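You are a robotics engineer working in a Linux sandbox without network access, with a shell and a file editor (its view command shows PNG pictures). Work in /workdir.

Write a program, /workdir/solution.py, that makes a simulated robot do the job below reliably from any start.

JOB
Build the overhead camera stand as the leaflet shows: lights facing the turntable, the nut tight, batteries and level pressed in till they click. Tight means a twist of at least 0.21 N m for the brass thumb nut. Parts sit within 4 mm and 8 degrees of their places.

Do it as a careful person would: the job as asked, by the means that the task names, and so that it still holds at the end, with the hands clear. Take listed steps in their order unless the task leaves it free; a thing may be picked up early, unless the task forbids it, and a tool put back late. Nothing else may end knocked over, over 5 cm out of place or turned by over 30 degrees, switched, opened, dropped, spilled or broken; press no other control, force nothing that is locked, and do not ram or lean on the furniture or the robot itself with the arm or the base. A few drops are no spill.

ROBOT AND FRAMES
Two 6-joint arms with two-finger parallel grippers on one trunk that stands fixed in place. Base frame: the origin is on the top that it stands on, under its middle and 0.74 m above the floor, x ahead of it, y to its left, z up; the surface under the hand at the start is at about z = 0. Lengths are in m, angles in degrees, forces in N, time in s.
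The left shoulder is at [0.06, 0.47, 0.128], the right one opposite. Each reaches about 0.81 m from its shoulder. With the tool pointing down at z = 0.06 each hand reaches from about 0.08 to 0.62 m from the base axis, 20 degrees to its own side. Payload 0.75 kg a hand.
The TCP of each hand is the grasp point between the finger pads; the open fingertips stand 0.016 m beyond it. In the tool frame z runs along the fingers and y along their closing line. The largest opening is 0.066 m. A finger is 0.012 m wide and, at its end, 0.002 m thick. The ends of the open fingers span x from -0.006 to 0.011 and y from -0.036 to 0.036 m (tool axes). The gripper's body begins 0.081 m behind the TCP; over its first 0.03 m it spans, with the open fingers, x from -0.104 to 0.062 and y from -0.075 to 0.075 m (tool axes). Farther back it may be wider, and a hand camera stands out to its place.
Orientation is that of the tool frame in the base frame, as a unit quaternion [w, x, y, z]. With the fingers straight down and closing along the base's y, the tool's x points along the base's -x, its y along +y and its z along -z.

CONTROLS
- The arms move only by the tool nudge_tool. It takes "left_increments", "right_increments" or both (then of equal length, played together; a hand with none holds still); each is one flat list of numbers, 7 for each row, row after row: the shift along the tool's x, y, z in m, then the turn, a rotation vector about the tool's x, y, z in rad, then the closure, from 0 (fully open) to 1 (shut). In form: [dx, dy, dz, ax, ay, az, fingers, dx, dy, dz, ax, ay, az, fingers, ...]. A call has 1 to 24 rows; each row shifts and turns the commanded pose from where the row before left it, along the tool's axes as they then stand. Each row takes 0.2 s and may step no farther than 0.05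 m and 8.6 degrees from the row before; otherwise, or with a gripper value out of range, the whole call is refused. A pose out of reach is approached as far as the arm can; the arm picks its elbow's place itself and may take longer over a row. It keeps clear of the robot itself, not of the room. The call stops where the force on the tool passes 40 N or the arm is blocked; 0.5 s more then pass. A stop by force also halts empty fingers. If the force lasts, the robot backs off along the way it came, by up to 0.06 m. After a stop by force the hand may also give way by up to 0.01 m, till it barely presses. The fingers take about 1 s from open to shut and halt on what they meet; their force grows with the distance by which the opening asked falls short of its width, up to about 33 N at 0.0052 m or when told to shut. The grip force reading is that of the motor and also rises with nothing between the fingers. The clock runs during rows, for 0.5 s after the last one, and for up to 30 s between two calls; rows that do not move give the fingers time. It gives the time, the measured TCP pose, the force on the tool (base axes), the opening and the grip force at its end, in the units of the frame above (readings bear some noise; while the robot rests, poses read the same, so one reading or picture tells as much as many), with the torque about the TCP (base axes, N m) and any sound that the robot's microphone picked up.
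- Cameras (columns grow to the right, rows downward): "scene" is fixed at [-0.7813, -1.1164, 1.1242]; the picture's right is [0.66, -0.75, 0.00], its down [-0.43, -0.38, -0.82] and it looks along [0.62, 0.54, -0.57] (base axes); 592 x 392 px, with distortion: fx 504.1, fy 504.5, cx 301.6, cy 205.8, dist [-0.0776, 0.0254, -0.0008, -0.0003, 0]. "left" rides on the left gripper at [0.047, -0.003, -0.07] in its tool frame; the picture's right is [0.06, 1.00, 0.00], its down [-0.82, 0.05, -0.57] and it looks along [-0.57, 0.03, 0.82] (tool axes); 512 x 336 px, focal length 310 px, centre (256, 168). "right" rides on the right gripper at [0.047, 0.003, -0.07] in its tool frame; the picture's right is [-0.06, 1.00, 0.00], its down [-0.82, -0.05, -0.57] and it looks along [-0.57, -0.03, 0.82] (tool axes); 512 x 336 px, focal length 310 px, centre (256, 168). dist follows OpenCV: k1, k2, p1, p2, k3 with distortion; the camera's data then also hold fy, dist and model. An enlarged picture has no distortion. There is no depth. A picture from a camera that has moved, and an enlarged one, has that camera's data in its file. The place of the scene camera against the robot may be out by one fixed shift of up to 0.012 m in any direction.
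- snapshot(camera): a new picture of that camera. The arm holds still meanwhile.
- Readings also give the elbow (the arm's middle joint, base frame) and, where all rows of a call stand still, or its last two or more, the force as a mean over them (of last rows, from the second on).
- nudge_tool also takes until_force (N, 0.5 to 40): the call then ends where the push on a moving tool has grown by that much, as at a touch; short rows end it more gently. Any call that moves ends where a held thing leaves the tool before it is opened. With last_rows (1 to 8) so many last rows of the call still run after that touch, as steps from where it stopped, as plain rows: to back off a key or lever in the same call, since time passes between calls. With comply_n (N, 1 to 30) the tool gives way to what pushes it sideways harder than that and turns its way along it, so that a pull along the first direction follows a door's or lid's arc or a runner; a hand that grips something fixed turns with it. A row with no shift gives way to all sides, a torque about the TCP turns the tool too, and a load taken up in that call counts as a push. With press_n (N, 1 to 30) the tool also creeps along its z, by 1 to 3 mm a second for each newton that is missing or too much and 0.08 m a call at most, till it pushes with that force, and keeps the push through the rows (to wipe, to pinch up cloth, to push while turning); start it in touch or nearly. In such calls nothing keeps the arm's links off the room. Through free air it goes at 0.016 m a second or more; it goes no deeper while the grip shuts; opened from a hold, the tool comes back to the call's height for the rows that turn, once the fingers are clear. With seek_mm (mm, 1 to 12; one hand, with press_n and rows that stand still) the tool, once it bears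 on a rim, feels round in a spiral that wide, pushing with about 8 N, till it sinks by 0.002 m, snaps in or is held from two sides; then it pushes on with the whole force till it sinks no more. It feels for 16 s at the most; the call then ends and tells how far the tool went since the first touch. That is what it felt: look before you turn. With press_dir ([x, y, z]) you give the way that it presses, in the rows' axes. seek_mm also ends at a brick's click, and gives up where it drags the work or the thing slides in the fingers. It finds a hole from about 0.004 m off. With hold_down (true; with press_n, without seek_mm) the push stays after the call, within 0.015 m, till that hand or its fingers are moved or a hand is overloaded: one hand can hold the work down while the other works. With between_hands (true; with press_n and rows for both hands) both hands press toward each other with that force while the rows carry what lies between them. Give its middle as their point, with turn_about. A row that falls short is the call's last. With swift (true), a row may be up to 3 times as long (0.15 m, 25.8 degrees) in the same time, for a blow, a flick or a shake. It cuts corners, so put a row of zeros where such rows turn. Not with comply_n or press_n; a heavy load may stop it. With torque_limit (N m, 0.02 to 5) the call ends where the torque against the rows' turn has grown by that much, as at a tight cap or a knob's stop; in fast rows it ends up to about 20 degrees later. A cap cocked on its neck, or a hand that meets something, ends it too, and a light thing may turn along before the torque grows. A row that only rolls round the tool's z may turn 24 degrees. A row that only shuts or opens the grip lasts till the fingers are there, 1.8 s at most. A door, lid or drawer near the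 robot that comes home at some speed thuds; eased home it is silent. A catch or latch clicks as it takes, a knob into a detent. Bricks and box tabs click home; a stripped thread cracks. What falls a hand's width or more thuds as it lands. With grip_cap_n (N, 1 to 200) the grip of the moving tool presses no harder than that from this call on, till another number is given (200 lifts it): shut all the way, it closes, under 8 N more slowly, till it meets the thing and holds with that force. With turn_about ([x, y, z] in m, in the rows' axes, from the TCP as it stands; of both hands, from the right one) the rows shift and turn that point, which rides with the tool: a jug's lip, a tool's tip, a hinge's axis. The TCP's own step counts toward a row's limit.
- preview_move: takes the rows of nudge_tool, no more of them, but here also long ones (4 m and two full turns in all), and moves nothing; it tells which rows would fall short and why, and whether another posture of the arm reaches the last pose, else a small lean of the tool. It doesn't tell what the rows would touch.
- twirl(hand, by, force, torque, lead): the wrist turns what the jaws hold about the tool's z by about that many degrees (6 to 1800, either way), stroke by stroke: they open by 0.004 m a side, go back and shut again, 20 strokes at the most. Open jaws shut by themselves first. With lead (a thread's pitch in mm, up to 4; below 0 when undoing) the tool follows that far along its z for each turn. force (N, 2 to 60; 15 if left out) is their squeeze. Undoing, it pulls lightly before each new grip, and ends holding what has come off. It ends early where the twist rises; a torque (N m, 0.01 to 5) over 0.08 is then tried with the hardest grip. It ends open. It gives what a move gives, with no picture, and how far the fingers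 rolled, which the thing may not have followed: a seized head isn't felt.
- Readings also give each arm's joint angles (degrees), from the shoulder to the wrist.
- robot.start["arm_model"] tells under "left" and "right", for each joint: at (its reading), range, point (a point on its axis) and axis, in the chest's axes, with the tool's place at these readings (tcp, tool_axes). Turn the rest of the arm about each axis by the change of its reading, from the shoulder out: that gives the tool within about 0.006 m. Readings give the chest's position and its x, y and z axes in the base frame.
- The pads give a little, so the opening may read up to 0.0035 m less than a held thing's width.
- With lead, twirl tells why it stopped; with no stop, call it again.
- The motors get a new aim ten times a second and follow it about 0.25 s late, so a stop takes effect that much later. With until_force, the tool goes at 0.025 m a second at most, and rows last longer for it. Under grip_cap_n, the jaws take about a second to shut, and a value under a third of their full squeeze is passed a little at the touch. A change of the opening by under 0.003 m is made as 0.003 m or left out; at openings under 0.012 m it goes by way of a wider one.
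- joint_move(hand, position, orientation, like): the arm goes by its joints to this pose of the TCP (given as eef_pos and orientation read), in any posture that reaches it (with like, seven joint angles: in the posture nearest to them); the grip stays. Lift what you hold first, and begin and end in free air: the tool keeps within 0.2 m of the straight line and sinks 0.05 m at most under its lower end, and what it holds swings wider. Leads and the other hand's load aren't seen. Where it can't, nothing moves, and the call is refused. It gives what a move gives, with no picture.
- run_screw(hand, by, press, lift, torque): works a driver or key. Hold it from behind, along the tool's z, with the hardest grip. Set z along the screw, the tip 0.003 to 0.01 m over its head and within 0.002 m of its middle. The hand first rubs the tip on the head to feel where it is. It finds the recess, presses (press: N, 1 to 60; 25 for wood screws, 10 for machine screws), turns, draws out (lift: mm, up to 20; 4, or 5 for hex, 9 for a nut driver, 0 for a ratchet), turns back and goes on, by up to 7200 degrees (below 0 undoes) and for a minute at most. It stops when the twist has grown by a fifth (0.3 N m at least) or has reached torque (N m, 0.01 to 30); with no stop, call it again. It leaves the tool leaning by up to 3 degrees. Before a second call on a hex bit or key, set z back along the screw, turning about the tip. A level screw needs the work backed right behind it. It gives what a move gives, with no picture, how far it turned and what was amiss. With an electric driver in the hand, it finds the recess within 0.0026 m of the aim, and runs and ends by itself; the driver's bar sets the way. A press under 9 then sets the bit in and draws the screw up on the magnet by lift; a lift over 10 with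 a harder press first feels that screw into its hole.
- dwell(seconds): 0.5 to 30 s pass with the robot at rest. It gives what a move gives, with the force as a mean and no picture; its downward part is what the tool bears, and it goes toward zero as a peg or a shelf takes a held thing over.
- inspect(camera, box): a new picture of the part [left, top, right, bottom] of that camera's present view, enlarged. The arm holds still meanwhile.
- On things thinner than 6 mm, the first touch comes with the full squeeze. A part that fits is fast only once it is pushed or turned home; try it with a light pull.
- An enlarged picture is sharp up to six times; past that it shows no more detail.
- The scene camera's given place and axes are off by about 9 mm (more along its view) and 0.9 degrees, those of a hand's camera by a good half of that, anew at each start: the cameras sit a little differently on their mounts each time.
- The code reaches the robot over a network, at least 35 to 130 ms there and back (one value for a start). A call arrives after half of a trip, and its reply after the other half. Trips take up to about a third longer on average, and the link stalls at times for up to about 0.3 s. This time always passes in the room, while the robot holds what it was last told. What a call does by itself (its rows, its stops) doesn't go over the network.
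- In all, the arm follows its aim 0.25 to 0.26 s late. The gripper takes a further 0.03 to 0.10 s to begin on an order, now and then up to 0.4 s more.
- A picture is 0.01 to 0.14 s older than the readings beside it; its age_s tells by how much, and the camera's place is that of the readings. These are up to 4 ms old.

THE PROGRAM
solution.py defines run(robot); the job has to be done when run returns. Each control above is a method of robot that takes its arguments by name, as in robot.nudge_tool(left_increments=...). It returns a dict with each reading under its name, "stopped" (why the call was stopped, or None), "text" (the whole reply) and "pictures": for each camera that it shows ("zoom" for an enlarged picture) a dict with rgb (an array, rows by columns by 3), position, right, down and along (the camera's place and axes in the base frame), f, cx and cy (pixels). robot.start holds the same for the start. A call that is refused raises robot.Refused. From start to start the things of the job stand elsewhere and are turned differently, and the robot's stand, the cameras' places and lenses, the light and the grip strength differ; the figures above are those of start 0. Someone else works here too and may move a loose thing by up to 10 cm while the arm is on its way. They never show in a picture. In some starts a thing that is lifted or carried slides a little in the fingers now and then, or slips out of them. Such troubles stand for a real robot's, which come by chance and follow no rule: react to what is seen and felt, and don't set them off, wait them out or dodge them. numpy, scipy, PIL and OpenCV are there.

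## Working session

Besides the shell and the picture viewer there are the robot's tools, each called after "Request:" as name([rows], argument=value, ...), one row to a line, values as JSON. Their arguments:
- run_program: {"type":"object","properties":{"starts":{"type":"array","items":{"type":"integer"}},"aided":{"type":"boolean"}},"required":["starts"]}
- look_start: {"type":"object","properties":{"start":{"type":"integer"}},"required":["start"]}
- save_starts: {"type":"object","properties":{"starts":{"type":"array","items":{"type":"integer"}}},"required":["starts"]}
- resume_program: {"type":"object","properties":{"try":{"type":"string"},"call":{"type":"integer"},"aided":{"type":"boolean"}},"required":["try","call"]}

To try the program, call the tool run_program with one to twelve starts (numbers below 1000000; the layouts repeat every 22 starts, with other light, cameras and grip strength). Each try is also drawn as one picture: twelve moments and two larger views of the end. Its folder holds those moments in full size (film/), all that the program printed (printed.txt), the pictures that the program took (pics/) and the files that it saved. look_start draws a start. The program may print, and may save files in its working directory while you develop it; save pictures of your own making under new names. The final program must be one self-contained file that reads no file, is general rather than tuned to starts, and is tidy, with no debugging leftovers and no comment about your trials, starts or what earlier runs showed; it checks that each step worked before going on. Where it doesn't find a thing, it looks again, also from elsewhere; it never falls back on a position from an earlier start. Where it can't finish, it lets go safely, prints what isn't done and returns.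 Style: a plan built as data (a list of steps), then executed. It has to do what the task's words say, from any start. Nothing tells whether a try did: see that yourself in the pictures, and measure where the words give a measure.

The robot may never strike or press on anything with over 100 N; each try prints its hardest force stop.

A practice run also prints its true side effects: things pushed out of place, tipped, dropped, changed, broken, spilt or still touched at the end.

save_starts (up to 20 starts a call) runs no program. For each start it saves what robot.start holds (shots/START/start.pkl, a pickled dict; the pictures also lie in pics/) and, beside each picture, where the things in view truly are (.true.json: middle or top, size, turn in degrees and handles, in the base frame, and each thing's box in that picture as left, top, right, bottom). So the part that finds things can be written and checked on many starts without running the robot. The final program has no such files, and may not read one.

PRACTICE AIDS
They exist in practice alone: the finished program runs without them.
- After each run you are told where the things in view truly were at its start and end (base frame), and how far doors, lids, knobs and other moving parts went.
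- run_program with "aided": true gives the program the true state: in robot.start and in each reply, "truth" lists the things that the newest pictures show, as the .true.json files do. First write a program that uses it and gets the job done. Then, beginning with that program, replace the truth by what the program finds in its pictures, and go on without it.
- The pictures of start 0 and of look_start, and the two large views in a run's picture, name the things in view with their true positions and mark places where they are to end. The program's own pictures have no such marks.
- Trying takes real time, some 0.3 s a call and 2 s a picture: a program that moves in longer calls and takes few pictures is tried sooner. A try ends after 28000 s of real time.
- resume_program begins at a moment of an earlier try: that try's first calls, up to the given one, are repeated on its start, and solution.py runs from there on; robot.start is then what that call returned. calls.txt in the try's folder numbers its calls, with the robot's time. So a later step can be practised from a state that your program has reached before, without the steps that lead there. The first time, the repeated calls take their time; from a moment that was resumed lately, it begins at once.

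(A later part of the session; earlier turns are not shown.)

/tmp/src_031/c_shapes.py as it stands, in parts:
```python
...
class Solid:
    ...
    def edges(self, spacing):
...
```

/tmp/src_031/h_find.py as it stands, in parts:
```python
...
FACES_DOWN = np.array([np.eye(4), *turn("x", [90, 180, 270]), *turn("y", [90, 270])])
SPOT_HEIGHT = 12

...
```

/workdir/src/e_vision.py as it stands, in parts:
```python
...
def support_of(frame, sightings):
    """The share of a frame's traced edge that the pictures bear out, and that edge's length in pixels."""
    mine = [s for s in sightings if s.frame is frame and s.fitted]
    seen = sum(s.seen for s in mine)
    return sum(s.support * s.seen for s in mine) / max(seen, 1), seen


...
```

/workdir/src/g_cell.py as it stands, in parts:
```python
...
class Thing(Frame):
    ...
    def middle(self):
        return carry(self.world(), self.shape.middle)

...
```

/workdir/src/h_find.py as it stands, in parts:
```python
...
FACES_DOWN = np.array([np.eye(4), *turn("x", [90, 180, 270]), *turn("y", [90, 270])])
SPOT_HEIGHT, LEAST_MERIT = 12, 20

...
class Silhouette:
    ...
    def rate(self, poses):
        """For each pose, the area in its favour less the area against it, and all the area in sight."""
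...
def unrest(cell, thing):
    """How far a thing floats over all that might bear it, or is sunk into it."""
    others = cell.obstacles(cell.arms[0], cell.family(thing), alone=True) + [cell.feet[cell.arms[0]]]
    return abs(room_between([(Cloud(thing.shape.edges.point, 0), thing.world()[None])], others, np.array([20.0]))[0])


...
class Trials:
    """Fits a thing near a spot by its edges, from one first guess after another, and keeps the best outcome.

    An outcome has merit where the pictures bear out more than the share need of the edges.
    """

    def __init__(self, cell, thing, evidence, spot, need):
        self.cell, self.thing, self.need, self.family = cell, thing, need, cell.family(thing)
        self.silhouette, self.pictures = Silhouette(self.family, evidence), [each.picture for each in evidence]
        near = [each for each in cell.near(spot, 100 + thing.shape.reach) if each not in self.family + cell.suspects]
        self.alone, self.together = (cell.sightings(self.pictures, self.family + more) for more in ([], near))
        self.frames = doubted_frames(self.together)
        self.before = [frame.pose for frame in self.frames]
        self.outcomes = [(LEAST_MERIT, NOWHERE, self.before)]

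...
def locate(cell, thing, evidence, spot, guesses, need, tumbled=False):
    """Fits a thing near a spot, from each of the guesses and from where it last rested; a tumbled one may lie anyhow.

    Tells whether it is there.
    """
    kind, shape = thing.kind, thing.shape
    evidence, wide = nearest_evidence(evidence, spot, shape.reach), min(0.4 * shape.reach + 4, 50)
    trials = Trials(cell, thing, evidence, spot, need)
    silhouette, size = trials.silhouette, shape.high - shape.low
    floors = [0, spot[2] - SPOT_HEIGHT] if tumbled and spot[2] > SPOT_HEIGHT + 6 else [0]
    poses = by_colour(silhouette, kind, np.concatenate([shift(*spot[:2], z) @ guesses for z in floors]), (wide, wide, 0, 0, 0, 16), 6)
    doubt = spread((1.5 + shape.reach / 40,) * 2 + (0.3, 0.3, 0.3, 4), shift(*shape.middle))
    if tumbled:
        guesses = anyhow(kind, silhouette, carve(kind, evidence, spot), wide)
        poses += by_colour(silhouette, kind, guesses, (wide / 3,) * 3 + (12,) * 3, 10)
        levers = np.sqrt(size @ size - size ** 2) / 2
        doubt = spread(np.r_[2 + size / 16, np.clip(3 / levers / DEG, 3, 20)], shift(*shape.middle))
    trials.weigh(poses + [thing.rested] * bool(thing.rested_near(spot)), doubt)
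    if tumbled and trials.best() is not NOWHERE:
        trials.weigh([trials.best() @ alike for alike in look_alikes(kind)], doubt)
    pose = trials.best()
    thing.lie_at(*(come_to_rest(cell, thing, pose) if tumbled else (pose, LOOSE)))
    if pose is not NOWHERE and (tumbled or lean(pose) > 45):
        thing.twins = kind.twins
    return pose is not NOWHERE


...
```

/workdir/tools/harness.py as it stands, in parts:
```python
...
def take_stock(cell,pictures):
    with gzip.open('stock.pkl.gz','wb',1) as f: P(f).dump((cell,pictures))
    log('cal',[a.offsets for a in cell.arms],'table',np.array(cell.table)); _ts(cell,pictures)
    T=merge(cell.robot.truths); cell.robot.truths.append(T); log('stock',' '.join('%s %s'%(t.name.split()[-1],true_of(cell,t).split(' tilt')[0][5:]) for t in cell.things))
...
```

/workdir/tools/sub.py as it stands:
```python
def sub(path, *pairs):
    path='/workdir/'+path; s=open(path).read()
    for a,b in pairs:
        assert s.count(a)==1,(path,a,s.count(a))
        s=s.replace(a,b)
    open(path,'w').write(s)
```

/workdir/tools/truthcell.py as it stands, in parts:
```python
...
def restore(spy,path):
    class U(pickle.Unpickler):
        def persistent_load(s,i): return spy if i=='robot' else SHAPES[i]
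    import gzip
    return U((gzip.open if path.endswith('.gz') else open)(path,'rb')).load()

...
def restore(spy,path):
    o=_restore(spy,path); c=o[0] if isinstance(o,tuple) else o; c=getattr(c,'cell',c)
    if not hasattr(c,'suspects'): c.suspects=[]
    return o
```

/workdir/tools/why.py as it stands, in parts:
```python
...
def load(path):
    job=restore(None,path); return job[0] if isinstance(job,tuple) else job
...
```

```bash
cd /workdir; cat src/l_nut.py src/m_mend.py src/p_plan.py src/q_run.py
```

```text
# ---------------------------------------------------------------- running the nut down

STROKE_STEP = 5
TIGHT, SURE_TWIST, AMPLE_TWIST = 0.21, 0.27, 0.32  # N m


def best_stroke(cell, axis, nut):
    """The arm, and its hand's poses about the nut's axis, for the best clockwise stroke from flat to flat."""
    strokes = []
    for arm in cell.arms:
        obstacles = cell.obstacles(arm, [nut], alone=True)
        for grip, _, _ in grips("y", NUT_FLATS, [(0, 0, 10.5)], tilts=range(0, 41, 8)):
            hands = turn("z", np.arange(0, -720, -STROKE_STEP)) @ grip
            joints = arm.kinematics.solve(axis @ hands)
            fine = arm.leeway(joints) > 6
            if fine.any():
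                fine[fine] = cell.room(arm, joints[fine], opening(NUT_FLATS), obstacles, enough=6) > 3
            fine[:-1] &= np.abs(np.diff(joints, axis=0)).max(1) < 3 * STROKE_STEP
            for first in range(0, len(hands) // 2, 30 // STROKE_STEP):
                angle = (np.argmin(np.r_[fine[first:], False]) - 1) * STROKE_STEP // 30 * 30
                if angle > 0:
                    stroke = slice(first, first + angle // STROKE_STEP + 1)
                    cost = 200 / angle + (180 - lean(grip)) / 30 + np.mean(12 / arm.leeway(joints[stroke]))
                    strokes.append((cost + cell.aversion(axis @ hands[first]), arm, hands[stroke]))
    if not strokes:
        raise Trouble("no hand can turn the nut")
    return min(strokes, key=lambda stroke: stroke[0])[1:]


def torque_about(arm, axis):
    return (arm.torque + np.cross((arm.frame.pose - axis)[:3, 3] / 1000, arm.force))[2]


def dry_stroke(arm, axis, length):
    """Makes the stroke in free air. Gives angles, and the torques that the joints' friction shows at them."""
    grip, angles, readings = inverse(axis) @ arm.goal_pose(), np.arange(15, length + 1, 15), []
    for angle in angles:
        arm.move(arm.joints_for(axis @ turn("z", [7.5 - angle, -angle]) @ grip))
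        readings.append(torque_about(arm, axis))
    return angles, np.convolve(np.pad(readings, 1, "edge"), np.ones(3) / 3, "valid")


def stroke(arm, axis, length, earlier):
    """Turns the gripped nut until the stroke ends, the twist is ample or the fingers slip.

    The twist is what the hand reads beyond its readings in the earlier strokes. Gives the angle and the highest twist.
    """
    arm.goal = 0.3 * arm.goal + 0.7 * arm.joints()
    arm.set_jaws(0)
    grip, gap, centre = inverse(axis) @ arm.goal_pose(), arm.gap, carry(inverse(arm.frame.pose), axis[:3, 3])
    if not NUT_FLATS - 3 < gap < NUT_FLATS + 2:
        return 0, 0.0
    angle, twist, peak, readings = 0, 0.0, 0.0, []
    while angle < length and peak < AMPLE_TWIST and (peak < TIGHT or twist > peak - 0.1):
        step = min(3 if twist > 0.08 else 12 if angle else 6, length - angle)
        angle += step
        arm.lean_on(PAD, -5 * UP)
        stopped = arm.follow(arm.joints_for(axis @ turn("z", [step / 2 - angle, -angle]) @ grip))
        readings.append((angle, torque_about(arm, axis)))
        twist = readings[-1][1] - np.median([np.interp(angle, *each) for each in earlier])
        peak = max(peak, twist)
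        aside = np.linalg.norm((carry(arm.frame.pose, centre) - axis[:3, 3])[:2])
        if stopped or abs(arm.gap - gap) > 1.2 or aside > 4:
            break
    if angle == length and peak < TIGHT:
        earlier.append(np.transpose(readings))
    return angle, peak


def tighten(cell, nut, seat):
    """Runs the nut down to its seat on the column, stroke by stroke.

    It is tight once it has stopped a stroke, and a fresh grip then meets the full twist straight away.
    """
    def axis():
        return nut.outer() @ shift(z=nut.pose[2, 3]) @ turn("z", heading(nut.pose))

    arm, hands = best_stroke(cell, axis(), nut)
    angle = length = (len(hands) - 1) * STROKE_STEP
    back, watchers = shift(z=-20), [arm]
    cell.shunned.append(axis() @ hands[0])
    cell.travel(arm, arm.kinematics.solve(axis() @ hands[0] @ shift(z=-STAND_OFF)))
    arm.set_jaws(opening(NUT_FLATS))
    confirm(cell, [close_view(cell, arm, nut)], [nut], nut.middle())
    arm.settle(axis() @ hands[0] @ back @ back, axis() @ hands[0] @ back, PAD, 1.2)
    course = arm.joints_for(np.concatenate([axis() @ hands[::6], axis() @ hands[::6] @ back @ back]))
    if cell.observe([arm.peer], carry(nut.world(), nut.shape.corners), course=course):
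        watchers.append(arm.peer)
    else:
        cell.travel_alone(arm.peer, PARKED)
    earlier, unseen, stalls, twist = [dry_stroke(arm, axis(), length)], 0, 0, 0.0
    for _ in range(4000 // length + 4):
        arm.move(arm.joints_for(axis() @ hands[round(angle / STROKE_STEP)::-3] @ back))
        close_in(arm, axis() @ hands[0] @ back, axis() @ hands[0])
        met_before, (angle, twist) = twist > TIGHT, stroke(arm, axis(), length, earlier)
        arm.strain = np.zeros(6)
        arm.move([arm.goal])
        arm.set_jaws(opening(NUT_FLATS))
        arm.glide(arm.goal_pose() @ back)
        unseen += angle
        if unseen > 230 or angle < length or twist > TIGHT:
            nut.anchor(nut.pose @ turn("z", -(angle % 30)), spread((0.4, 0.4, 1.5, 1, 1, 8)), nut.parent)
            confirm(cell, [close_view(cell, each, nut) for each in watchers], [nut], nut.middle())
            unseen, stalls, down = 0, stalls + (angle < length), (nut.pose - seat)[2, 3] < 2
            if down and met_before and angle <= 45 and twist > (SURE_TWIST if stalls < 4 else TIGHT):
                arm.glide(arm.goal_pose() @ back)
                return
            if stalls > 6:
                break
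    raise Trouble("the nut doesn't come tight")
# ---------------------------------------------------------------- mending what went wrong

SLID_IN_HAND = (7, 0.5, 7, 1.5, 18, 1.5)
RUN_UP = 12.0
PUSHING = all_round(DOWN @ np.array([*turn("y", [0, 20, -20, 40, -40, 55, -55]), *turn("x", [22, -22])]), 30) @ shift(*-TIP)


def withdraw(cell, arm):
    """Takes a hand out of a tight place, upward or along its fingers, whichever leaves more room."""
    arm.strain = np.zeros(6)
    if not arm.held and arm.closure == 1:
        arm.set_jaws(arm.gap + 12)
    obstacles, share = cell.obstacles(arm), np.linspace(0, 1, 7)
    ways = [shift(z=up * share) @ arm.goal_pose() @ shift(z=-back * share) for up, back in ((55, 0), (0, 50), (35, 35))]
    rooms = [cell.room(arm, arm.joints_for(way), arm.gap, obstacles, arm.held) for way in ways]
    if rooms[0][0] < 15:
        worth = [room.sum() - 200 * (arm.leeway(arm.joints_for(way[-1])) < -2) for room, way in zip(rooms, ways)]
        arm.glide(ways[np.argmax(worth)][-1])


def lay_aside(cell, arm):
    """Lets go of the held thing, turned as it is, just over the nearest free place on the table."""
    thing, hand, (x0, x1, y0, y1) = arm.held, arm.frame.pose, cell.table
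    points = np.vstack([carry(hand, np.vstack([LOWEST_POINTS, TIP])), carry(thing.world(), thing.kind.cloud.points)])
    places = grid(np.arange(x0 + 80, x1 - 80, 25), np.arange(y0 + 80, y1 - 80, 25), [6 - points[:, 2].min()])
    moves = places - [*thing.middle()[:2], 0]
    hands = shift(*moves[np.argsort(np.linalg.norm(moves, axis=1))].T) @ hand
    hands = hands[np.isfinite(reach_cost(arm, shift(z=10) @ hands, LIFT))]
    hands = hands[cell.room(arm, arm.kinematics.solve(hands), arm.gap + 14, cell.obstacles(arm)[1:], thing, 25) > 24]
    if len(hands):
        cell.travel(arm, arm.kinematics.solve(shift(z=LIFT) @ hands[0]))
        arm.follow(arm.line(arm.goal_pose(), hands[0], 5), until_force=TOUCH)
    thing.rested = thing.world()
    cell.lose(thing)
    let_go(arm, arm.gap + 14)


def pushers(cell, thing, others, way, length):
    """(cost, arm, hand's first pose) for the best way of each arm to push a thing that far with its shut fingers."""
    points = carry(thing.world(), thing.shape.edges.point) - thing.middle()
    behind = np.min(points @ way, where=np.abs(points @ np.cross(way, UP)) < 7, initial=0) - RUN_UP
    hands = shift(*thing.middle() + behind * way - 2 * UP) @ PUSHING
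    hands = hands[room_between(sum(hand_clouds(hands, 0), []), [(thing.shape, thing.world())], np.full(len(hands), 3.0)) > 1]
    stroke = np.linspace(0, length + RUN_UP, 4)[:, None] * way
    course = shift(*np.vstack([stroke, [LIFT / 2 * UP, LIFT * UP, stroke[-1] + LIFT * UP]]).T)[:, None] @ hands
    for arm in cell.arms:
        costs = reach_cost(arm, course[[0, 3]], LIFT).max(0) + cell.aversion(hands)
        for poses in course:
            fine = np.isfinite(costs)
            room = cell.room(arm, arm.kinematics.solve(poses[fine]), 0, others, enough=8)
            costs[fine] += np.where(room > 0.5, (8 - room) / 16, np.inf)
        if np.isfinite(costs).any():
            yield costs.min(), arm, hands[np.argmin(costs)]


def shoves(cell, route):
    """(cost, arm, hand's first pose, way, length) for the pushes that are open; they cost less where a hand can take the thing afterwards."""
    thing, lengths = route.thing, np.arange(0, 121, 10)
    others = [(each.shape, each.world()) for each in cell.things if each not in cell.family(thing)]
    others += cell.fixtures[1:] + list(cell.feet.values())
    longest = thing.world()[:2, np.argmax(thing.shape.high - thing.shape.low)]
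    for way in turn("z", np.arctan2(*longest[::-1]) / DEG + np.arange(0, 360, 15))[:, :3, 0]:
        poses = shift(*(lengths[:, None] * way).T) @ thing.world()
        room = room_between([(thing.kind.cloud, shift(z=4) @ poses)], others, np.full(len(poses), 9.0))
        free = (np.minimum.accumulate(room) > min(room[0], 0) - 3) & in_the_open(cell, carry(poses, thing.shape.middle))
        for length, pose in zip(lengths[3::3][free[3::3]], poses[3::3][free[3::3]]):
            there = Stations(route, pose[None], LIFT)
            there.check(0)
            left = min(there.cost.min(), 12) - min(np.isfinite(there.cost).sum() / len(thing.twins), 8) / 4
            for cost, arm, hand in pushers(cell, thing, others, way, length):
                yield cost + left + abs(length - 60) / 100, arm, hand, way, length


def shove(cell, route):
    """Pushes a thing that no hand can take out of its tight spot, with the shut fingers."""
    choices, thing = list(shoves(cell, route)), route.thing
    if choices:
        _, arm, hand, way, length = min(choices, key=lambda choice: choice[0])
        cell.shunned.append(hand)
        cell.travel(arm, arm.kinematics.solve(shift(z=LIFT) @ hand))
        arm.set_jaws(0)
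        arm.settle(shift(z=LIFT) @ hand, shift(z=LIFT - 20) @ hand, TIP, 1.2)
        arm.run_in(shift(z=LIFT) @ hand, hand)
        thing.lie_at(shift(*length * way) @ thing.world())
        cell.lose(thing)
        arm.move(arm.line(hand, shift(*(length + RUN_UP - 3) * way) @ hand, 5), until_force=TOUCH)
        arm.glide(shift(*LIFT * UP - 6 * way) @ arm.goal_pose())


def check_grip(cell, arm):
    """Finds out whether a hand still holds its thing."""
    arm.send([arm.aim] * 3)
    arm.held_gap = arm.gap
    if arm.gap < 1:
        cell.lose(arm.held)
        arm.held = None


def retrace(cell, thing):
    """Looks again for a thing that seemed to be missing, and first for what it stands on."""
    arm = cell.holder(thing)
    if arm:
        pad = inverse(thing.pose) @ shift(*PAD)
        thing.anchor(thing.pose, spread(SLID_IN_HAND, pad), arm.frame)
        try:
            examine(cell, thing)
            thing.anchor(thing.pose, spread(IN_HAND, inverse(thing.pose) @ shift(*PAD)), arm.frame)
        except Missing:
            lay_aside(cell, arm)
        return
    try:
        for each in thing.lineage()[::-1]:
            examine(cell, each)
    except Missing as missing:
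        cell.lose(missing.thing)


def mend(cell, trouble, stubborn):
    """Frees the hands after a trouble and finds out where everything is. A stubborn thing is measured afresh."""
    for arm in cell.arms:
        if arm.held:
            check_grip(cell, arm)
    for arm in cell.arms:
        withdraw(cell, arm)
    if isinstance(trouble, Missing) and trouble.thing not in cell.lost:
        retrace(cell, trouble.thing)
    if isinstance(trouble, Stuck):
        stubborn = trouble.route.thing
        if not cell.holder(stubborn):
            shove(cell, trouble.route)
    if stubborn and cell.holder(stubborn):
        lay_aside(cell, cell.holder(stubborn))
    elif stubborn and stubborn not in cell.lost:
        cell.lose(stubborn)
    cleared = {thing for thing in cell.things if thing.kind is LEAFLET or cell.holder(thing)}
    while cell.lost or cell.suspects:
        thing = next(iter(cell.lost or cell.suspects))
        if thing in cell.lost:
            find(cell, thing, cell.lost[thing], 110)
            del cell.lost[thing]
        elif cell.suspects.pop(0) not in cleared:
            retrace(cell, thing)
        cleared.add(thing)
# ---------------------------------------------------------------- the plan

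# A part goes to its seat on an earlier part. It meets the seat's mouth, and then a catch or thread, that much higher.
# A light sits loosely on its post, and tips back under a battery's weight.
Step = namedtuple("Step", "title kind on seat mouth finish catch tips", defaults=[None, 0, None])
TIPS_BACK = shift(z=-18) @ turn("x", 5.5) @ shift(z=18)
PLAN = [
    Step("turntable", TURNTABLE, "base", shift(*PIN, 11), 8),
    Step("white card", WHITE_CARD, "base", shift(-72, 52.5, 11) @ turn("z", 35), 14),
    Step("black card", BLACK_CARD, "base", shift(72, 52.5, 11) @ turn("z", -35), 14),
    Step("left post", POST, "base", shift(-125, -27.5, 11), 25),
    Step("right post", POST, "base", shift(125, -27.5, 11), 25),
    Step("left light", LIGHT, "left post", shift(z=64) @ turn("z", -90), 16),
    Step("right light", LIGHT, "right post", shift(z=64) @ turn("z", 90), 16),
    Step("left diffuser", DIFFUSER, "left light", shift(0, 15.9, 5.2), 45),
    Step("right diffuser", DIFFUSER, "right light", shift(0, 15.9, 5.2), 45),
    Step("left battery", BATTERY, "left light", shift(0, -23.5, 12), 24, "click", 8, TIPS_BACK),
    Step("right battery", BATTERY, "right light", shift(0, -23.5, 12), 24, "click", 8, TIPS_BACK),
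    Step("column", COLUMN, "base", shift(0, 77.5, 11), 50),
    Step("arm", BRACKET, "column", shift(z=161.5) @ turn("z", 180), 26),
    Step("nut", NUT, "column", shift(z=173.5), 13.5, "tighten", 6.5),
    Step("camera", CAMERA, "arm", shift(0, 105, -10), 22),
    Step("level", LEVEL, "arm", shift(0, 50, 12), 5, "click", 3),
]
# ---------------------------------------------------------------- carrying the plan out

MOST_TROUBLES, MOST_PUSHES = 12, 3


class Job:
    def __init__(self, robot):
        self.cell, self.parts = Cell(robot), {}
        self.clicks_before, self.pushes = Counter(), Counter()

    def undone(self):
        return [step for step in PLAN if step.title not in self.parts or not self.parts[step.title].built]

    def seat_of(self, step):
        return Frame(step.seat, None, self.cell.base if step.on == "base" else self.parts[step.on])

    def part_for(self, step):
        """Of two like parts, a step takes the one on the side of its seat."""
        if step.title not in self.parts:
            side = (self.seat_of(step).world() - self.cell.base.world() @ shift(*PIN))[1, 3]
            spare = [thing for thing in self.cell.things if thing.kind is step.kind and thing not in self.parts.values()]
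            self.parts[step.title] = max(spare, key=lambda thing: side * thing.middle()[1])
        return self.parts[step.title]

    def height_in_seat(self, step):
        """How high a step's part stands over its place; infinite if it isn't in line with it, or still held."""
        thing, seat = self.part_for(step), self.seat_of(step).world()
        twin = thing.twins[np.argmin(angle_between(thing.world() @ thing.twins, seat))]
        offset = step_of(inverse(seat) @ thing.world() @ twin)
        turned = np.linalg.norm(offset[3:5] if len(thing.twins) >= 12 else offset[3:])
        if self.cell.holder(thing) or np.linalg.norm(offset[:2]) > 3 or turned > 9 or offset[2] < -9:
            return np.inf
        thing.turn_over(twin)
        return max(offset[2], 0)

    def clicks(self):
        return sum(arm.clicks for arm in self.cell.arms)

    def put_in(self, step):
        cell, seat = self.cell, self.seat_of(step)
        arm = bring(cell, self.part_for(step), seat.world(), step.mouth + 30)
        fitting = Fitting(cell, arm, seat, step.mouth, step.catch)
        cell.shunned.append(fitting.over(0))
        self.clicks_before[step.title], self.pushes[step.title] = self.clicks(), 0
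        fitting.enter()
        fitting.lower()
        if step.tips is not None:
            seat.parent.pose = seat.parent.expected @ step.tips
        fitting.release()

    def click_in(self, step):
        """Pushes a part till it is heard to click, or till it is all the way down and stays so without a sound."""
        while True:
            height, pushes = self.height_in_seat(step), self.pushes[step.title]
            if height < 2.5 if self.clicks() > self.clicks_before[step.title] else height < 0.6 and pushes >= 2:
                return
            if pushes == MOST_PUSHES or height > step.mouth:
                raise Trouble(f"the {step.title} doesn't click in")
            self.pushes[step.title] += 1
            push_home(self.cell, self.part_for(step), height)

    def carry_out(self, step):
        """Does what is left to do of a step, and checks that its part then sits in its place."""
        thing, on = self.part_for(step), self.seat_of(step).parent
        if self.height_in_seat(step) > step.catch + 2 or self.pushes[step.title] == MOST_PUSHES:
            self.put_in(step)
        height = self.height_in_seat(step)
        if height > (max(step.mouth - 6, step.catch + 1.5) if step.finish == "click" else step.catch + 2):
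            raise Trouble(f"the {step.title} didn't stay in its seat")
        pose = inverse(on.world()) @ thing.world()
        thing.anchor(shift(z=max((step.seat - pose)[2, 3], 0)) @ pose, spread(SEATED), on)
        if step.finish == "tighten":
            tighten(self.cell, thing, step.seat)
        if step.finish == "click":
            self.click_in(step)
        if self.height_in_seat(step) > 2.5:
            raise Trouble(f"the {step.title} isn't down in its seat")
        thing.built, thing.doubt = True, spread(SEATED)
        thing.expected = step.seat @ turn("z", heading(inverse(step.seat) @ thing.pose) * (len(thing.twins) >= 12))

    def inspect(self):
        """Looks the finished stand over."""
        for step in PLAN:
            if step.kind in (TURNTABLE, WHITE_CARD, BLACK_CARD, DIFFUSER, BATTERY, CAMERA, LEVEL):
                examine(self.cell, self.parts[step.title])

    def work(self):
        """Goes through the plan, mending what goes wrong on the way."""
        trouble, troubles = None, Counter()
        while max(troubles.values(), default=0) <= MOST_TROUBLES:
            try:
                if trouble:
                    stubborn = self.undone() and troubles[len(self.undone())] % 4 == 3
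                    mend(self.cell, trouble, self.part_for(self.undone()[0]) if stubborn else None)
                trouble = None
                while self.undone():
                    self.carry_out(self.undone()[0])
                    self.cell.shunned = []
                return self.inspect()
            except (Trouble, self.cell.robot.Refused) as caught:
                print("Trouble:", caught)
                trouble = caught
                troubles[len(self.undone())] += 1
        raise Failure(f"too many troubles, the last: {trouble}")

    def stand_clear(self):
        """Puts down what the hands still hold and parks them."""
        for arm in self.cell.arms:
            try:
                withdraw(self.cell, arm)
                if arm.held:
                    lay_aside(self.cell, arm)
                self.cell.travel(arm, PARKED)
            except (Trouble, self.cell.robot.Refused) as trouble:
                print("Trouble:", trouble)


def run(robot):
    job = Job(robot)
    try:
        survey(job.cell)
        job.work()
    except (Failure, Trouble, robot.Refused) as failure:
        print("Giving up:", failure)
    job.stand_clear()
    left = [step.title for step in job.undone()]
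    print("Not done: " + ", ".join(left) if left else "The camera stand is built.")
```

```bash
cd /workdir; export OMP_NUM_THREADS=1; cat > /tmp/lv.py <<'E'
import sys,time; sys.path.insert(0,'/workdir/tools')
import core
from why import *
for run in sys.argv[1:]:
    cell,pics=restore(None,run+'/stock.pkl.gz'); ref=load(min(glob.glob(run+'/cp_*'),key=lambda p:int(p.split('_')[-1][:-4]))).cell
    core.find=lambda cell,th,*a: print('UNSEEN '+th.name)
    old=core.Trials.fit
    def fit(self,pose,doubt,s):
        r=old(self,pose,doubt,s)
        if self.thing.kind in (core.LEVEL,core.NUT): print(self.thing.name,'need',self.need,'alone' if s is self.alone else 'tog','merit %.1f'%r[0],np.round(r[1][:3,3]),np.round(core.support_of(self.thing,s),2),'unrest %.1f'%core.unrest(cell,self.thing),np.round(self.silhouette.rate(r[1][None]),0).ravel())
        return r
    core.Trials.fit=fit
    core.take_stock(cell,pics); core.Trials.fit=old
    print([ (u.name,u.middle().round()) for u in ref.things if u.kind in (core.LEVEL,core.NUT)])
E
python3 /tmp/lv.py runs/031_start47 runs/031_start49 runs/031_start44
```

```text
brass thumb nut need 0.78 alone merit 31.0 [ 360. -286.   -0.] [  0.9  250.33] unrest 0.0 [1306. 2667.]
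brass thumb nut need 0.78 tog merit 29.7 [ 360. -285.   -0.] [  0.9  250.74] unrest 0.1 [1268. 2668.]
bubble level need 0.78 alone merit 5.9 [ 544. -305.   -0.] [ 0.86 74.46] unrest 0.0 [502. 802.]
bubble level need 0.78 tog merit 5.3 [ 544. -305.   -0.] [ 0.85 74.65] unrest 0.0 [496. 802.]
bubble level need 0.64 alone merit 16.4 [ 544. -305.   -0.] [ 0.86 74.46] unrest 0.0 [502. 802.]
bubble level need 0.64 tog merit 15.8 [ 544. -305.   -0.] [ 0.85 74.65] unrest 0.0 [496. 802.]
UNSEEN bubble level
[('brass thumb nut', array([ 359., -285.,    8.])), ('bubble level', array([ 544., -305.,    8.]))]
brass thumb nut need 0.78 alone merit 19.1 [ 372. -208.   -0.] [  0.89 174.42] unrest 0.0 [1037. 2136.]
brass thumb nut need 0.78 tog merit 17.9 [ 372. -208.   -0.] [  0.88 177.95] unrest 0.0 [ 966. 2136.]
brass thumb nut need 0.64 alone merit 43.5 [ 372. -208.   -0.] [  0.89 174.42] unrest 0.0 [1037. 2136.]
brass thumb nut need 0.64 tog merit 42.8 [ 372. -208.   -0.] [  0.88 177.95] unrest 0.0 [ 966. 2136.]
bubble level need 0.78 alone merit 6.9 [ 500. -257.   -0.] [ 0.86 81.92] unrest 0.0 [460. 795.]
bubble level need 0.78 tog merit 7.8 [ 500. -258.   -0.] [ 0.88 81.94] unrest 0.0 [465. 794.]
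bubble level need 0.64 alone merit 18.3 [ 500. -257.   -0.] [ 0.86 81.92] unrest 0.0 [460. 795.]
bubble level need 0.64 tog merit 19.3 [ 500. -258.   -0.] [ 0.88 81.94] unrest 0.0 [465. 794.]
UNSEEN bubble level
[('brass thumb nut', array([ 372., -208.,    8.])), ('bubble level', array([ 500., -258.,    8.]))]
brass thumb nut need 0.78 alone merit 29.3 [456.  23.  -0.] [  0.95 169.05] unrest 0.0 [ 733. 1866.]
brass thumb nut need 0.78 tog merit 29.0 [453.  22.   0.] [  0.95 169.4 ] unrest 0.0 [ 675. 1867.]
bubble level need 0.78 alone merit 20.2 [ 384. -271.   -0.] [  0.93 134.7 ] unrest 0.0 [ 862. 1612.]
bubble level need 0.78 tog merit 17.2 [ 382. -269.    0.] [  0.91 136.99] unrest 0.0 [ 829. 1634.]
bubble level need 0.64 alone merit 39.1 [ 384. -271.   -0.] [  0.93 134.7 ] unrest 0.0 [ 862. 1612.]
bubble level need 0.64 tog merit 36.4 [ 382. -269.    0.] [  0.91 136.99] unrest 0.0 [ 829. 1634.]
[('brass thumb nut', array([452.,  23.,   8.])), ('bubble level', array([ 381., -269.,    8.]))]
```

```bash
cd /workdir; export OMP_NUM_THREADS=1; python3 - <<'E'
import sys; sys.path.insert(0,'tools')
from sub import sub
sub('src/h_find.py',
("SPOT_HEIGHT, LEAST_MERIT = 12, 20","SPOT_HEIGHT = 12"),
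("""    An outcome has merit where the pictures bear out more than the share need of the edges.
    \"\"\"

    def __init__(self, cell, thing, evidence, spot, need):""","""    An outcome's merit is the length of edge that the pictures bear out beyond the share need; it must pass least.
    \"\"\"

    def __init__(self, cell, thing, evidence, spot, need, least):"""),
("[(LEAST_MERIT, NOWHERE, self.before)]","[(least, NOWHERE, self.before)]"),
("Trials(cell, thing, evidence, spot, need)","Trials(cell, thing, evidence, spot, need, 20 if tumbled else 4)"))
E
python3 tools/stockbench.py runs/031_start47 runs/031_start49 runs/031_start44; cat tools/dev_drops.py; cat tools/harness.py; cat tools/build.py; cat tools/dev_full.py; cat tools/sm.py
```

```text
runs/031_start47 37s []
runs/031_start49 40s []
runs/031_start44 45s []
import os; os.environ['OMP_NUM_THREADS']=os.environ['OPENBLAS_NUM_THREADS']='1'
import sys; sys.path.insert(0,'/workdir/tools')
from harness import *
K=int(os.getcwd().split('start')[-1])
def run(robot):
    core.MOST_TROUBLES=8; rng=np.random.default_rng(K)
    core.PLAN=[PLAN[i] for i in ((0,1,2,11,12,13,14,15) if K%2 else range(3,11))]
    DROPS.update({s.title:'lift' if rng.random()<0.45 else float(rng.uniform(0.1,0.55)) for s in core.PLAN})
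    dev_run(robot)
"""dev harness: logging robot, picture sheets, checkpoints"""
import sys,time,os,gzip,traceback,resource; sys.path.insert(0,'/workdir/tools')
import core
from truthcell import *
LOG=open('log.txt','w')
def log(*a): print(*a,file=LOG,flush=True)
class Spy:
    def __init__(s,robot,calls=0): s.robot=robot; s.start=robot.start; s.n=calls; s.last=robot.start; s.truths=[robot.start.get('truth') or []]; s.t=robot.start['t']
    def __getattr__(s,name):
        f=getattr(s.robot,name)
        if not callable(f) or name=='Refused': return f
        def call(**k):
            r=f(**k); s.n+=1
            if r.get('truth'): s.truths.append(r['truth'])
            if 't' in r and 'left_eef_pos' in r:
                s.last=r; s.t=r['t']
                extra=[l for l in r['text'].split('\n') if not any(l.startswith(p) for p in('t:','left_','right_','chest'))]
                if r['stopped'] or any(w in r['text'] for w in('sound','short','heard','commanded')): log('   !',s.n,name,r['stopped'],'|'.join(extra)[:400])
            return r
        return call
_see=core.Cell.see; COUNT=[0]; SAVE=[True]
def see(self,pictures,wanted,fresh=()):
    with gzip.open(f'see{COUNT[0]+1:03d}.pkl.gz','wb',1) as f: P(f).dump((self,pictures,wanted,fresh))
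    t=time.time(); before={th:th.pose.copy() for th in wanted}; S=_see(self,pictures,wanted,fresh); COUNT[0]+=1
    txt=' '.join('%s %.2f/%d d%s'%(th.name.split()[-1],*support_of(th,S),np.round(step_of(inverse(before[th])@th.pose),1).tolist()) for th in wanted if support_of(th,S)[1]>30)
    log('   see',COUNT[0],'%.1fs'%(time.time()-t),txt,'eyes',[np.round(step_of(inverse(p.eye.parent.expected)@p.eye.parent.pose),1).tolist() for p in pictures])
    if SAVE[0]: sheet([(255*(p.rgb/255.)**.6).astype(np.uint8) for p in pictures]+[overlay(p,S,1) for p in pictures],f'./see{COUNT[0]:03d}.jpg',len(pictures))
    return S
core.Cell.see=see
_settle=core.Arm.settle
def settle(self,start,pose,tip,*a):
    n=self.robot.n; r=_settle(self,start,pose,tip,*a)
    log('   settle',self.hand,self.robot.n-n,'calls miss',carry(self.frame.pose,tip)-carry(pose,tip),'ang %.2f'%gap_between(self.frame.pose,pose)[1],'bias',self.bias,'fric',self.friction); return r
core.Arm.settle=settle
def traced(cls,name):
    f=getattr(cls,name)
    def g(self,*a):
        r=f(self,*a); R=self.arm.robot.last
        log('  ',name,'call',self.arm.robot.n,'off',self.offset().round(1),'F',R[self.arm.hand+'_wrist_force'],'gap %.1f'%self.arm.gap); return r
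    setattr(cls,name,g)
_press=core.Arm.press
def press(self,tip):
    f=self.follow; s=self.frame.pose
    def follow(*a,**k):
        r=f(*a,**k); log('      push',(carry(self.frame.pose,tip)-carry(s,tip)).round(1),self.force,'gap %.1f'%self.gap); return r
    self.follow=follow
    try: r=_press(self,tip)
    finally: del self.follow
    log('   pressed',self.clicks); return r
core.Arm.press=press
for n in 'look line_up wiggle enter lower release'.split(): traced(core.Fitting,n)
_take=core.take
def take(cell,m,th):
    log('  take',th.name,m.arm.hand,'to',m.to,'tilt %.0f'%(180-lean(th.world()@m.grip)),'pad',carry(m.grip,PAD).round(0),'call',cell.robot.n); _take(cell,m,th); log('  took gap',m.arm.gap)
core.take=take
_ri=core.Arm.run_in
def run_in(self,start,end,*a):
    r=_ri(self,start,end,*a); log('      run',(carry(self.frame.pose,PAD)-carry(end,PAD)).round(1)); return r
core.Arm.run_in=run_in
def checkpoint(spy,name,state):
    with open(f'cp_{name}.pkl','wb') as f: P(f).dump(state)
    log('== checkpoint',name,'call',spy.n,'t',spy.t)
_stroke=core.stroke
def stroke(arm,axis,length,earlier):
    f=arm.follow; rows=[]
    def follow(*a,**k):
        r=f(*a,**k); rows.append('%.2f'%(arm.torque+np.cross((arm.frame.pose-axis)[:3,3]/1000,arm.force))[2]); return r
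    arm.follow=follow
    try: r=_stroke(arm,axis,length,earlier)
    finally: del arm.follow
    log('  stroke',arm.hand,length,'tilt %.0f'%(180-lean(arm.frame.pose)),'z %.1f'%axis[2,3],'->',r[0],'peak %.2f'%r[1],'gap %.1f'%arm.gap,' '.join(rows)); return r
core.stroke=stroke

def true_of(cell,th):
    """distance to the nearest true thing of that name in the newest truth"""
    for T in cell.robot.truths[::-1][:3]:
        c=[t for t in T if t['name']==th.name]
        if c:
            t=min(c,key=lambda t:np.linalg.norm(np.array(t['centre'])*1000-th.middle()))
            return 'true %s tilt %s yaw %s'%((np.array(t['centre'])*1000-th.middle()).round(1),t.get('tilt'),t.get('yaw'))
    return 'no truth'
def true_state(job):
    '''true offsets of built parts from their nominal places on the true base'''
    Ts=job.cell.robot.truths[::-1]; b=next((t for T in Ts for t in T if t['name']=='stand base'),None)
    if not b: return ''
    B=shift(b['centre'][0]*1000,b['centre'][1]*1000,0)@turn('z',b['yaw']); nom={'base':B}; out=[]
    for st in PLAN:
        nom[st.title]=nom[st.on]@st.seat
        if st.title not in job.parts: continue
        c=carry(nom[st.title],st.kind.shape.middle)
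        t=next((t for T in Ts[:6] for t in T if t['name']==st.kind.name and np.linalg.norm(np.array(t['centre'])*1000-c)<40),None)
        if t: out.append('%s %s/%d'%(''.join(w[:1] if i==0 and ' ' in st.title else w[:4] for i,w in enumerate(st.title.split())),','.join('%.0f'%v for v in (np.array(t['centre'])*1000-c)@B[:3,:3]),t['tilt']))
    return ' '.join(out)
_co=core.Job.carry_out
def carry_out(self,step):
    checkpoint(self.cell.robot,step.title.replace(' ','_')+'_%d'%self.cell.robot.n,self)
    log('##',step.title,'real %.0f cpu %.0f mem %d'%(time.time()-T0,time.process_time(),resource.getrusage(0).ru_maxrss/1000)); _co(self,step)
    th=self.parts[step.title]; log('  BUILT',step.title,step_of(inverse(th.expected)@th.pose).round(1),true_of(self.cell,th)); log('  TRUE',true_state(self))
core.Job.carry_out=carry_out
_mend=core.mend
def mend(cell,trouble,suspect):
    log('  TROUBLE',trouble,'<',' '.join(f.name for f in traceback.extract_tb(trouble.__traceback__) if 'harness' not in f.filename))
    checkpoint(cell.robot,'mend_%d'%cell.robot.n,(JOB[0],trouble.thing if isinstance(trouble,Missing) else None)); _mend(cell,trouble,suspect)
core.mend=mend
_ph=core.push_home
def push_home(cell,th,h): log('  push_home',th.name,'height %.1f'%h); _ph(cell,th,h)
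core.push_home=push_home
_find=core.find
def find(cell,th,centre,*a):
    log('  find',th.name,np.round(centre),'call',cell.robot.n); _find(cell,th,centre,*a)
    log('  FOUND',th.middle().round(),'lean %.0f'%lean(th.pose),true_of(cell,th),'call',cell.robot.n)
core.find=find
_locate=core.locate; LOC=[0]
def locate(cell,th,ev,spot,rests,need,tumbled=False):
    if tumbled:
        LOC[0]+=1
        with gzip.open(f'loc{LOC[0]:03d}.pkl.gz','wb',1) as f: P(f).dump((cell,th,[e.picture for e in ev],spot,rests,cell.robot.truths[-3:]))
    r=_locate(cell,th,ev,spot,rests,need,tumbled)
    if tumbled:
        pics=[e.picture for e in ev]; S=cell.sightings(pics,cell.family(th)); log('   locate',LOC[0],th.name,spot.round(),r)
        sheet([(255*(p.rgb/255.)**.6).astype(np.uint8) for p in pics]+[overlay(p,S,1) for p in pics],f'./loc{LOC[0]:03d}.jpg',len(pics))
    return r
core.locate=locate
_ts=core.take_stock
def take_stock(cell,pictures):
    with gzip.open('stock.pkl.gz','wb',1) as f: P(f).dump((cell,pictures))
    log('cal',[a.offsets for a in cell.arms],'table',np.array(cell.table)); _ts(cell,pictures)
    T=merge(cell.robot.truths); cell.robot.truths.append(T); log('stock',' '.join('%s %s'%(t.name.split()[-1],true_of(cell,t).split(' tilt')[0][5:]) for t in cell.things))
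core.take_stock=take_stock
T0=time.time(); JOB=[None]
_ji=core.Job.__init__
def init(self,robot): _ji(self,robot); JOB[0]=self
core.Job.__init__=init
def dev_run(robot):
    try: core.run(Spy(robot))
    except Exception: log(traceback.format_exc()); print(traceback.format_exc()[-600:])
    log('END real %.0f cpu %.0f'%(time.time()-T0,time.process_time()))
def dev_resume(robot,path,calls):
    spy=Spy(robot,calls); job=restore(spy,path); missing=None; mending=isinstance(job,tuple)
    if mending: job,missing=job
    JOB[0]=job
    try:
        if mending: _mend(job.cell,Missing(missing) if missing else Trouble('resumed'),None)
        job.work()
    except Exception: log(traceback.format_exc()); print(traceback.format_exc()[-600:])
    job.stand_clear(); print([s.title for s in job.undone()]); log('END')

DROPS={}   # kind name -> 'lift' | 'way' (dev only: lets the thing fall to practise the recovery)
def fall(arm,why):
    th=arm.held; log('  DEVDROP',th.name,why,th.middle().round(),'call',arm.robot.n)
    arm.set_jaws(min(arm.gap+14,66)); arm.send([arm.aim]*3); JOB[0].cell.lose(th); arm.held=None; raise Trouble('dev drop')
def due(): 
    u=JOB[0].undone(); return u[0].title if u else None
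_take2=core.take
def take2(cell,m,th):
    _take2(cell,m,th)
    if DROPS.get(due())=='lift': del DROPS[due()]; fall(m.arm,'lift')
core.take=take2
_ta=core.Cell.travel_alone
def travel_alone(self,arm,goal,way=None):
    if arm.held and isinstance(DROPS.get(due()),float):
        way=self.way(arm,goal) if way is None else way
        if way is not None:
            share=DROPS.pop(due()); pts=np.vstack([arm.joints(),way]); s=np.r_[0,np.cumsum(np.abs(np.diff(pts,axis=0)).max(1))]; at=share*s[-1]
            arm.move([*pts[1:][s[1:]<at],np.array([np.interp(at,s,c) for c in pts.T])]); fall(arm,'way')
    return _ta(self,arm,goal,way)
core.Cell.travel_alone=travel_alone
_work=core.Job.work
def work_on(self):
    """dev: skips a step that fails, with all that depends on it"""
    for _ in range(5):
        try: return _work(self)
        except Exception as e:
            log('  FAILURE',traceback.format_exc()[-700:] if not isinstance(e,Failure) else e); print('FAILURE',str(e)[:100])
            if not self.undone(): return
            gone={self.undone()[0].title}
            for s in core.PLAN:
                if s.on in gone or (s.title in('camera','level') and 'arm' in gone): gone.add(s.title)
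            core.PLAN=[s for s in core.PLAN if s.title not in gone]; log('  SKIP',gone)
            self.cell.lost.clear(); self.cell.shunned=[]; self.stand_clear(); self.cell.lost.clear()
core.Job.work=work_on

_shove=core.shove
def shove(cell,route):
    th=route.thing; a=th.middle(); n=cell.robot.n; _shove(cell,route); log('  SHOVE',th.name,a.round(),'->',np.round(cell.lost.get(th,a)),'calls',n,cell.robot.n)
core.shove=shove
_retrace=core.retrace
def retrace(cell,th): log('  retrace',th.name); _retrace(cell,th)
core.retrace=retrace
"""concatenate src/*.py into solution.py"""
import glob
head=open('/workdir/src/head.txt').read()
open('/workdir/solution.py','w').write(head+'\n\n'.join(open(f).read() for f in sorted(glob.glob('/workdir/src/[a-z]_*.py'))))
import os; os.environ['OMP_NUM_THREADS']=os.environ['OPENBLAS_NUM_THREADS']='1'
import sys; sys.path.insert(0,'/workdir/tools')
from harness import dev_run as run
"""compact summary of runs: sm.py PREFIX [K..]"""
import sys,glob,re
for f in sorted(glob.glob(f'/workdir/runs/{sys.argv[1]}_start*/log.txt'),key=lambda f:int(f.split('start')[-1].split('/')[0])):
    k=f.split('start')[-1].split('/')[0]
    if sys.argv[2:] and k not in sys.argv[2:]: continue
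    out=[]; last=None; true=''
    for l in open(f):
        l=re.sub(r'\s+',' ',l).strip().replace('[ ','[').replace(' ]',']').replace('. ',' ').replace('.]',']')
        if l.startswith('##'):
            t=l[3:].split(' real')[0]
            if t!=last: out.append('\n '+t+':'); last=t
        elif l.startswith('DEVDROP'): out.append('DROP@'+l.split('[')[0].split()[-1]+'['+l.split('[')[1].split(']')[0].split()[-1]+']')
        elif l.startswith('TROUBLE') and 'dev drop' not in l:
            m=l[8:].split(' < ')
            out.append('T<'+re.sub(r'the |\(stopped in row \d+ \(\w+ hand\): |\(the readings.*|; the commanded.*','',m[0])[:60]+' '+' '.join(m[-1].split()[-3:-1])+'>')
        elif l.startswith('locate'): out.append('L'+l.split()[1]+('' if l.endswith('True') else '-'))
        elif l.startswith('FOUND'):
            m=re.match(r'FOUND \[(.*?)\] lean (\d+) true \[(.*?)\] tilt (\d+)',l)
            out.append('F(z%s %s/%s e%s)'%(m[1].split()[-1],m[2],m[4],','.join('%.0f'%float(v) for v in m[3].split())) if m else 'F?')
        elif l.startswith('take '):
            m=re.search(r'(left|right) to (\w+)',l); out.append(m[1][0]+'>'+m[2])
        elif l.startswith('SHOVE'): out.append('SHOVE')
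        elif l.startswith('retrace'): out.append('re:'+l.split()[-1])
        elif l.startswith('push_home'): out.append('push')
        elif 'heard: snap' in l: out.append('snap')
        elif 'passed its limit' in l and l.startswith('!'): out.append('STOP'+re.search(r'at (\d+)',l)[1])
        elif 'held thing left' in l and l.startswith('!'): out.append('SLIP')
        elif l.startswith('BUILT'): out.append('ok')
        elif l.startswith('FAILURE'): out.append('FAILURE '+l[8:70])
        elif l.startswith(('Traceback','END')) or 'Error' in l: out.append(l[:70])
        elif l.startswith('TRUE'): true=l
    s=' '.join(out); s=re.sub(r'\n [a-z ]+: (?:[lr]>\w+ )+(?:push snap )?ok ?(?=\n|END)','',s) if '-a' not in sys.argv else s
    print('==',k,s); print('  ',true)
```

```bash
cd /workdir; cp tools/dev_drops.py solution.py
```

```text
(no output)
```

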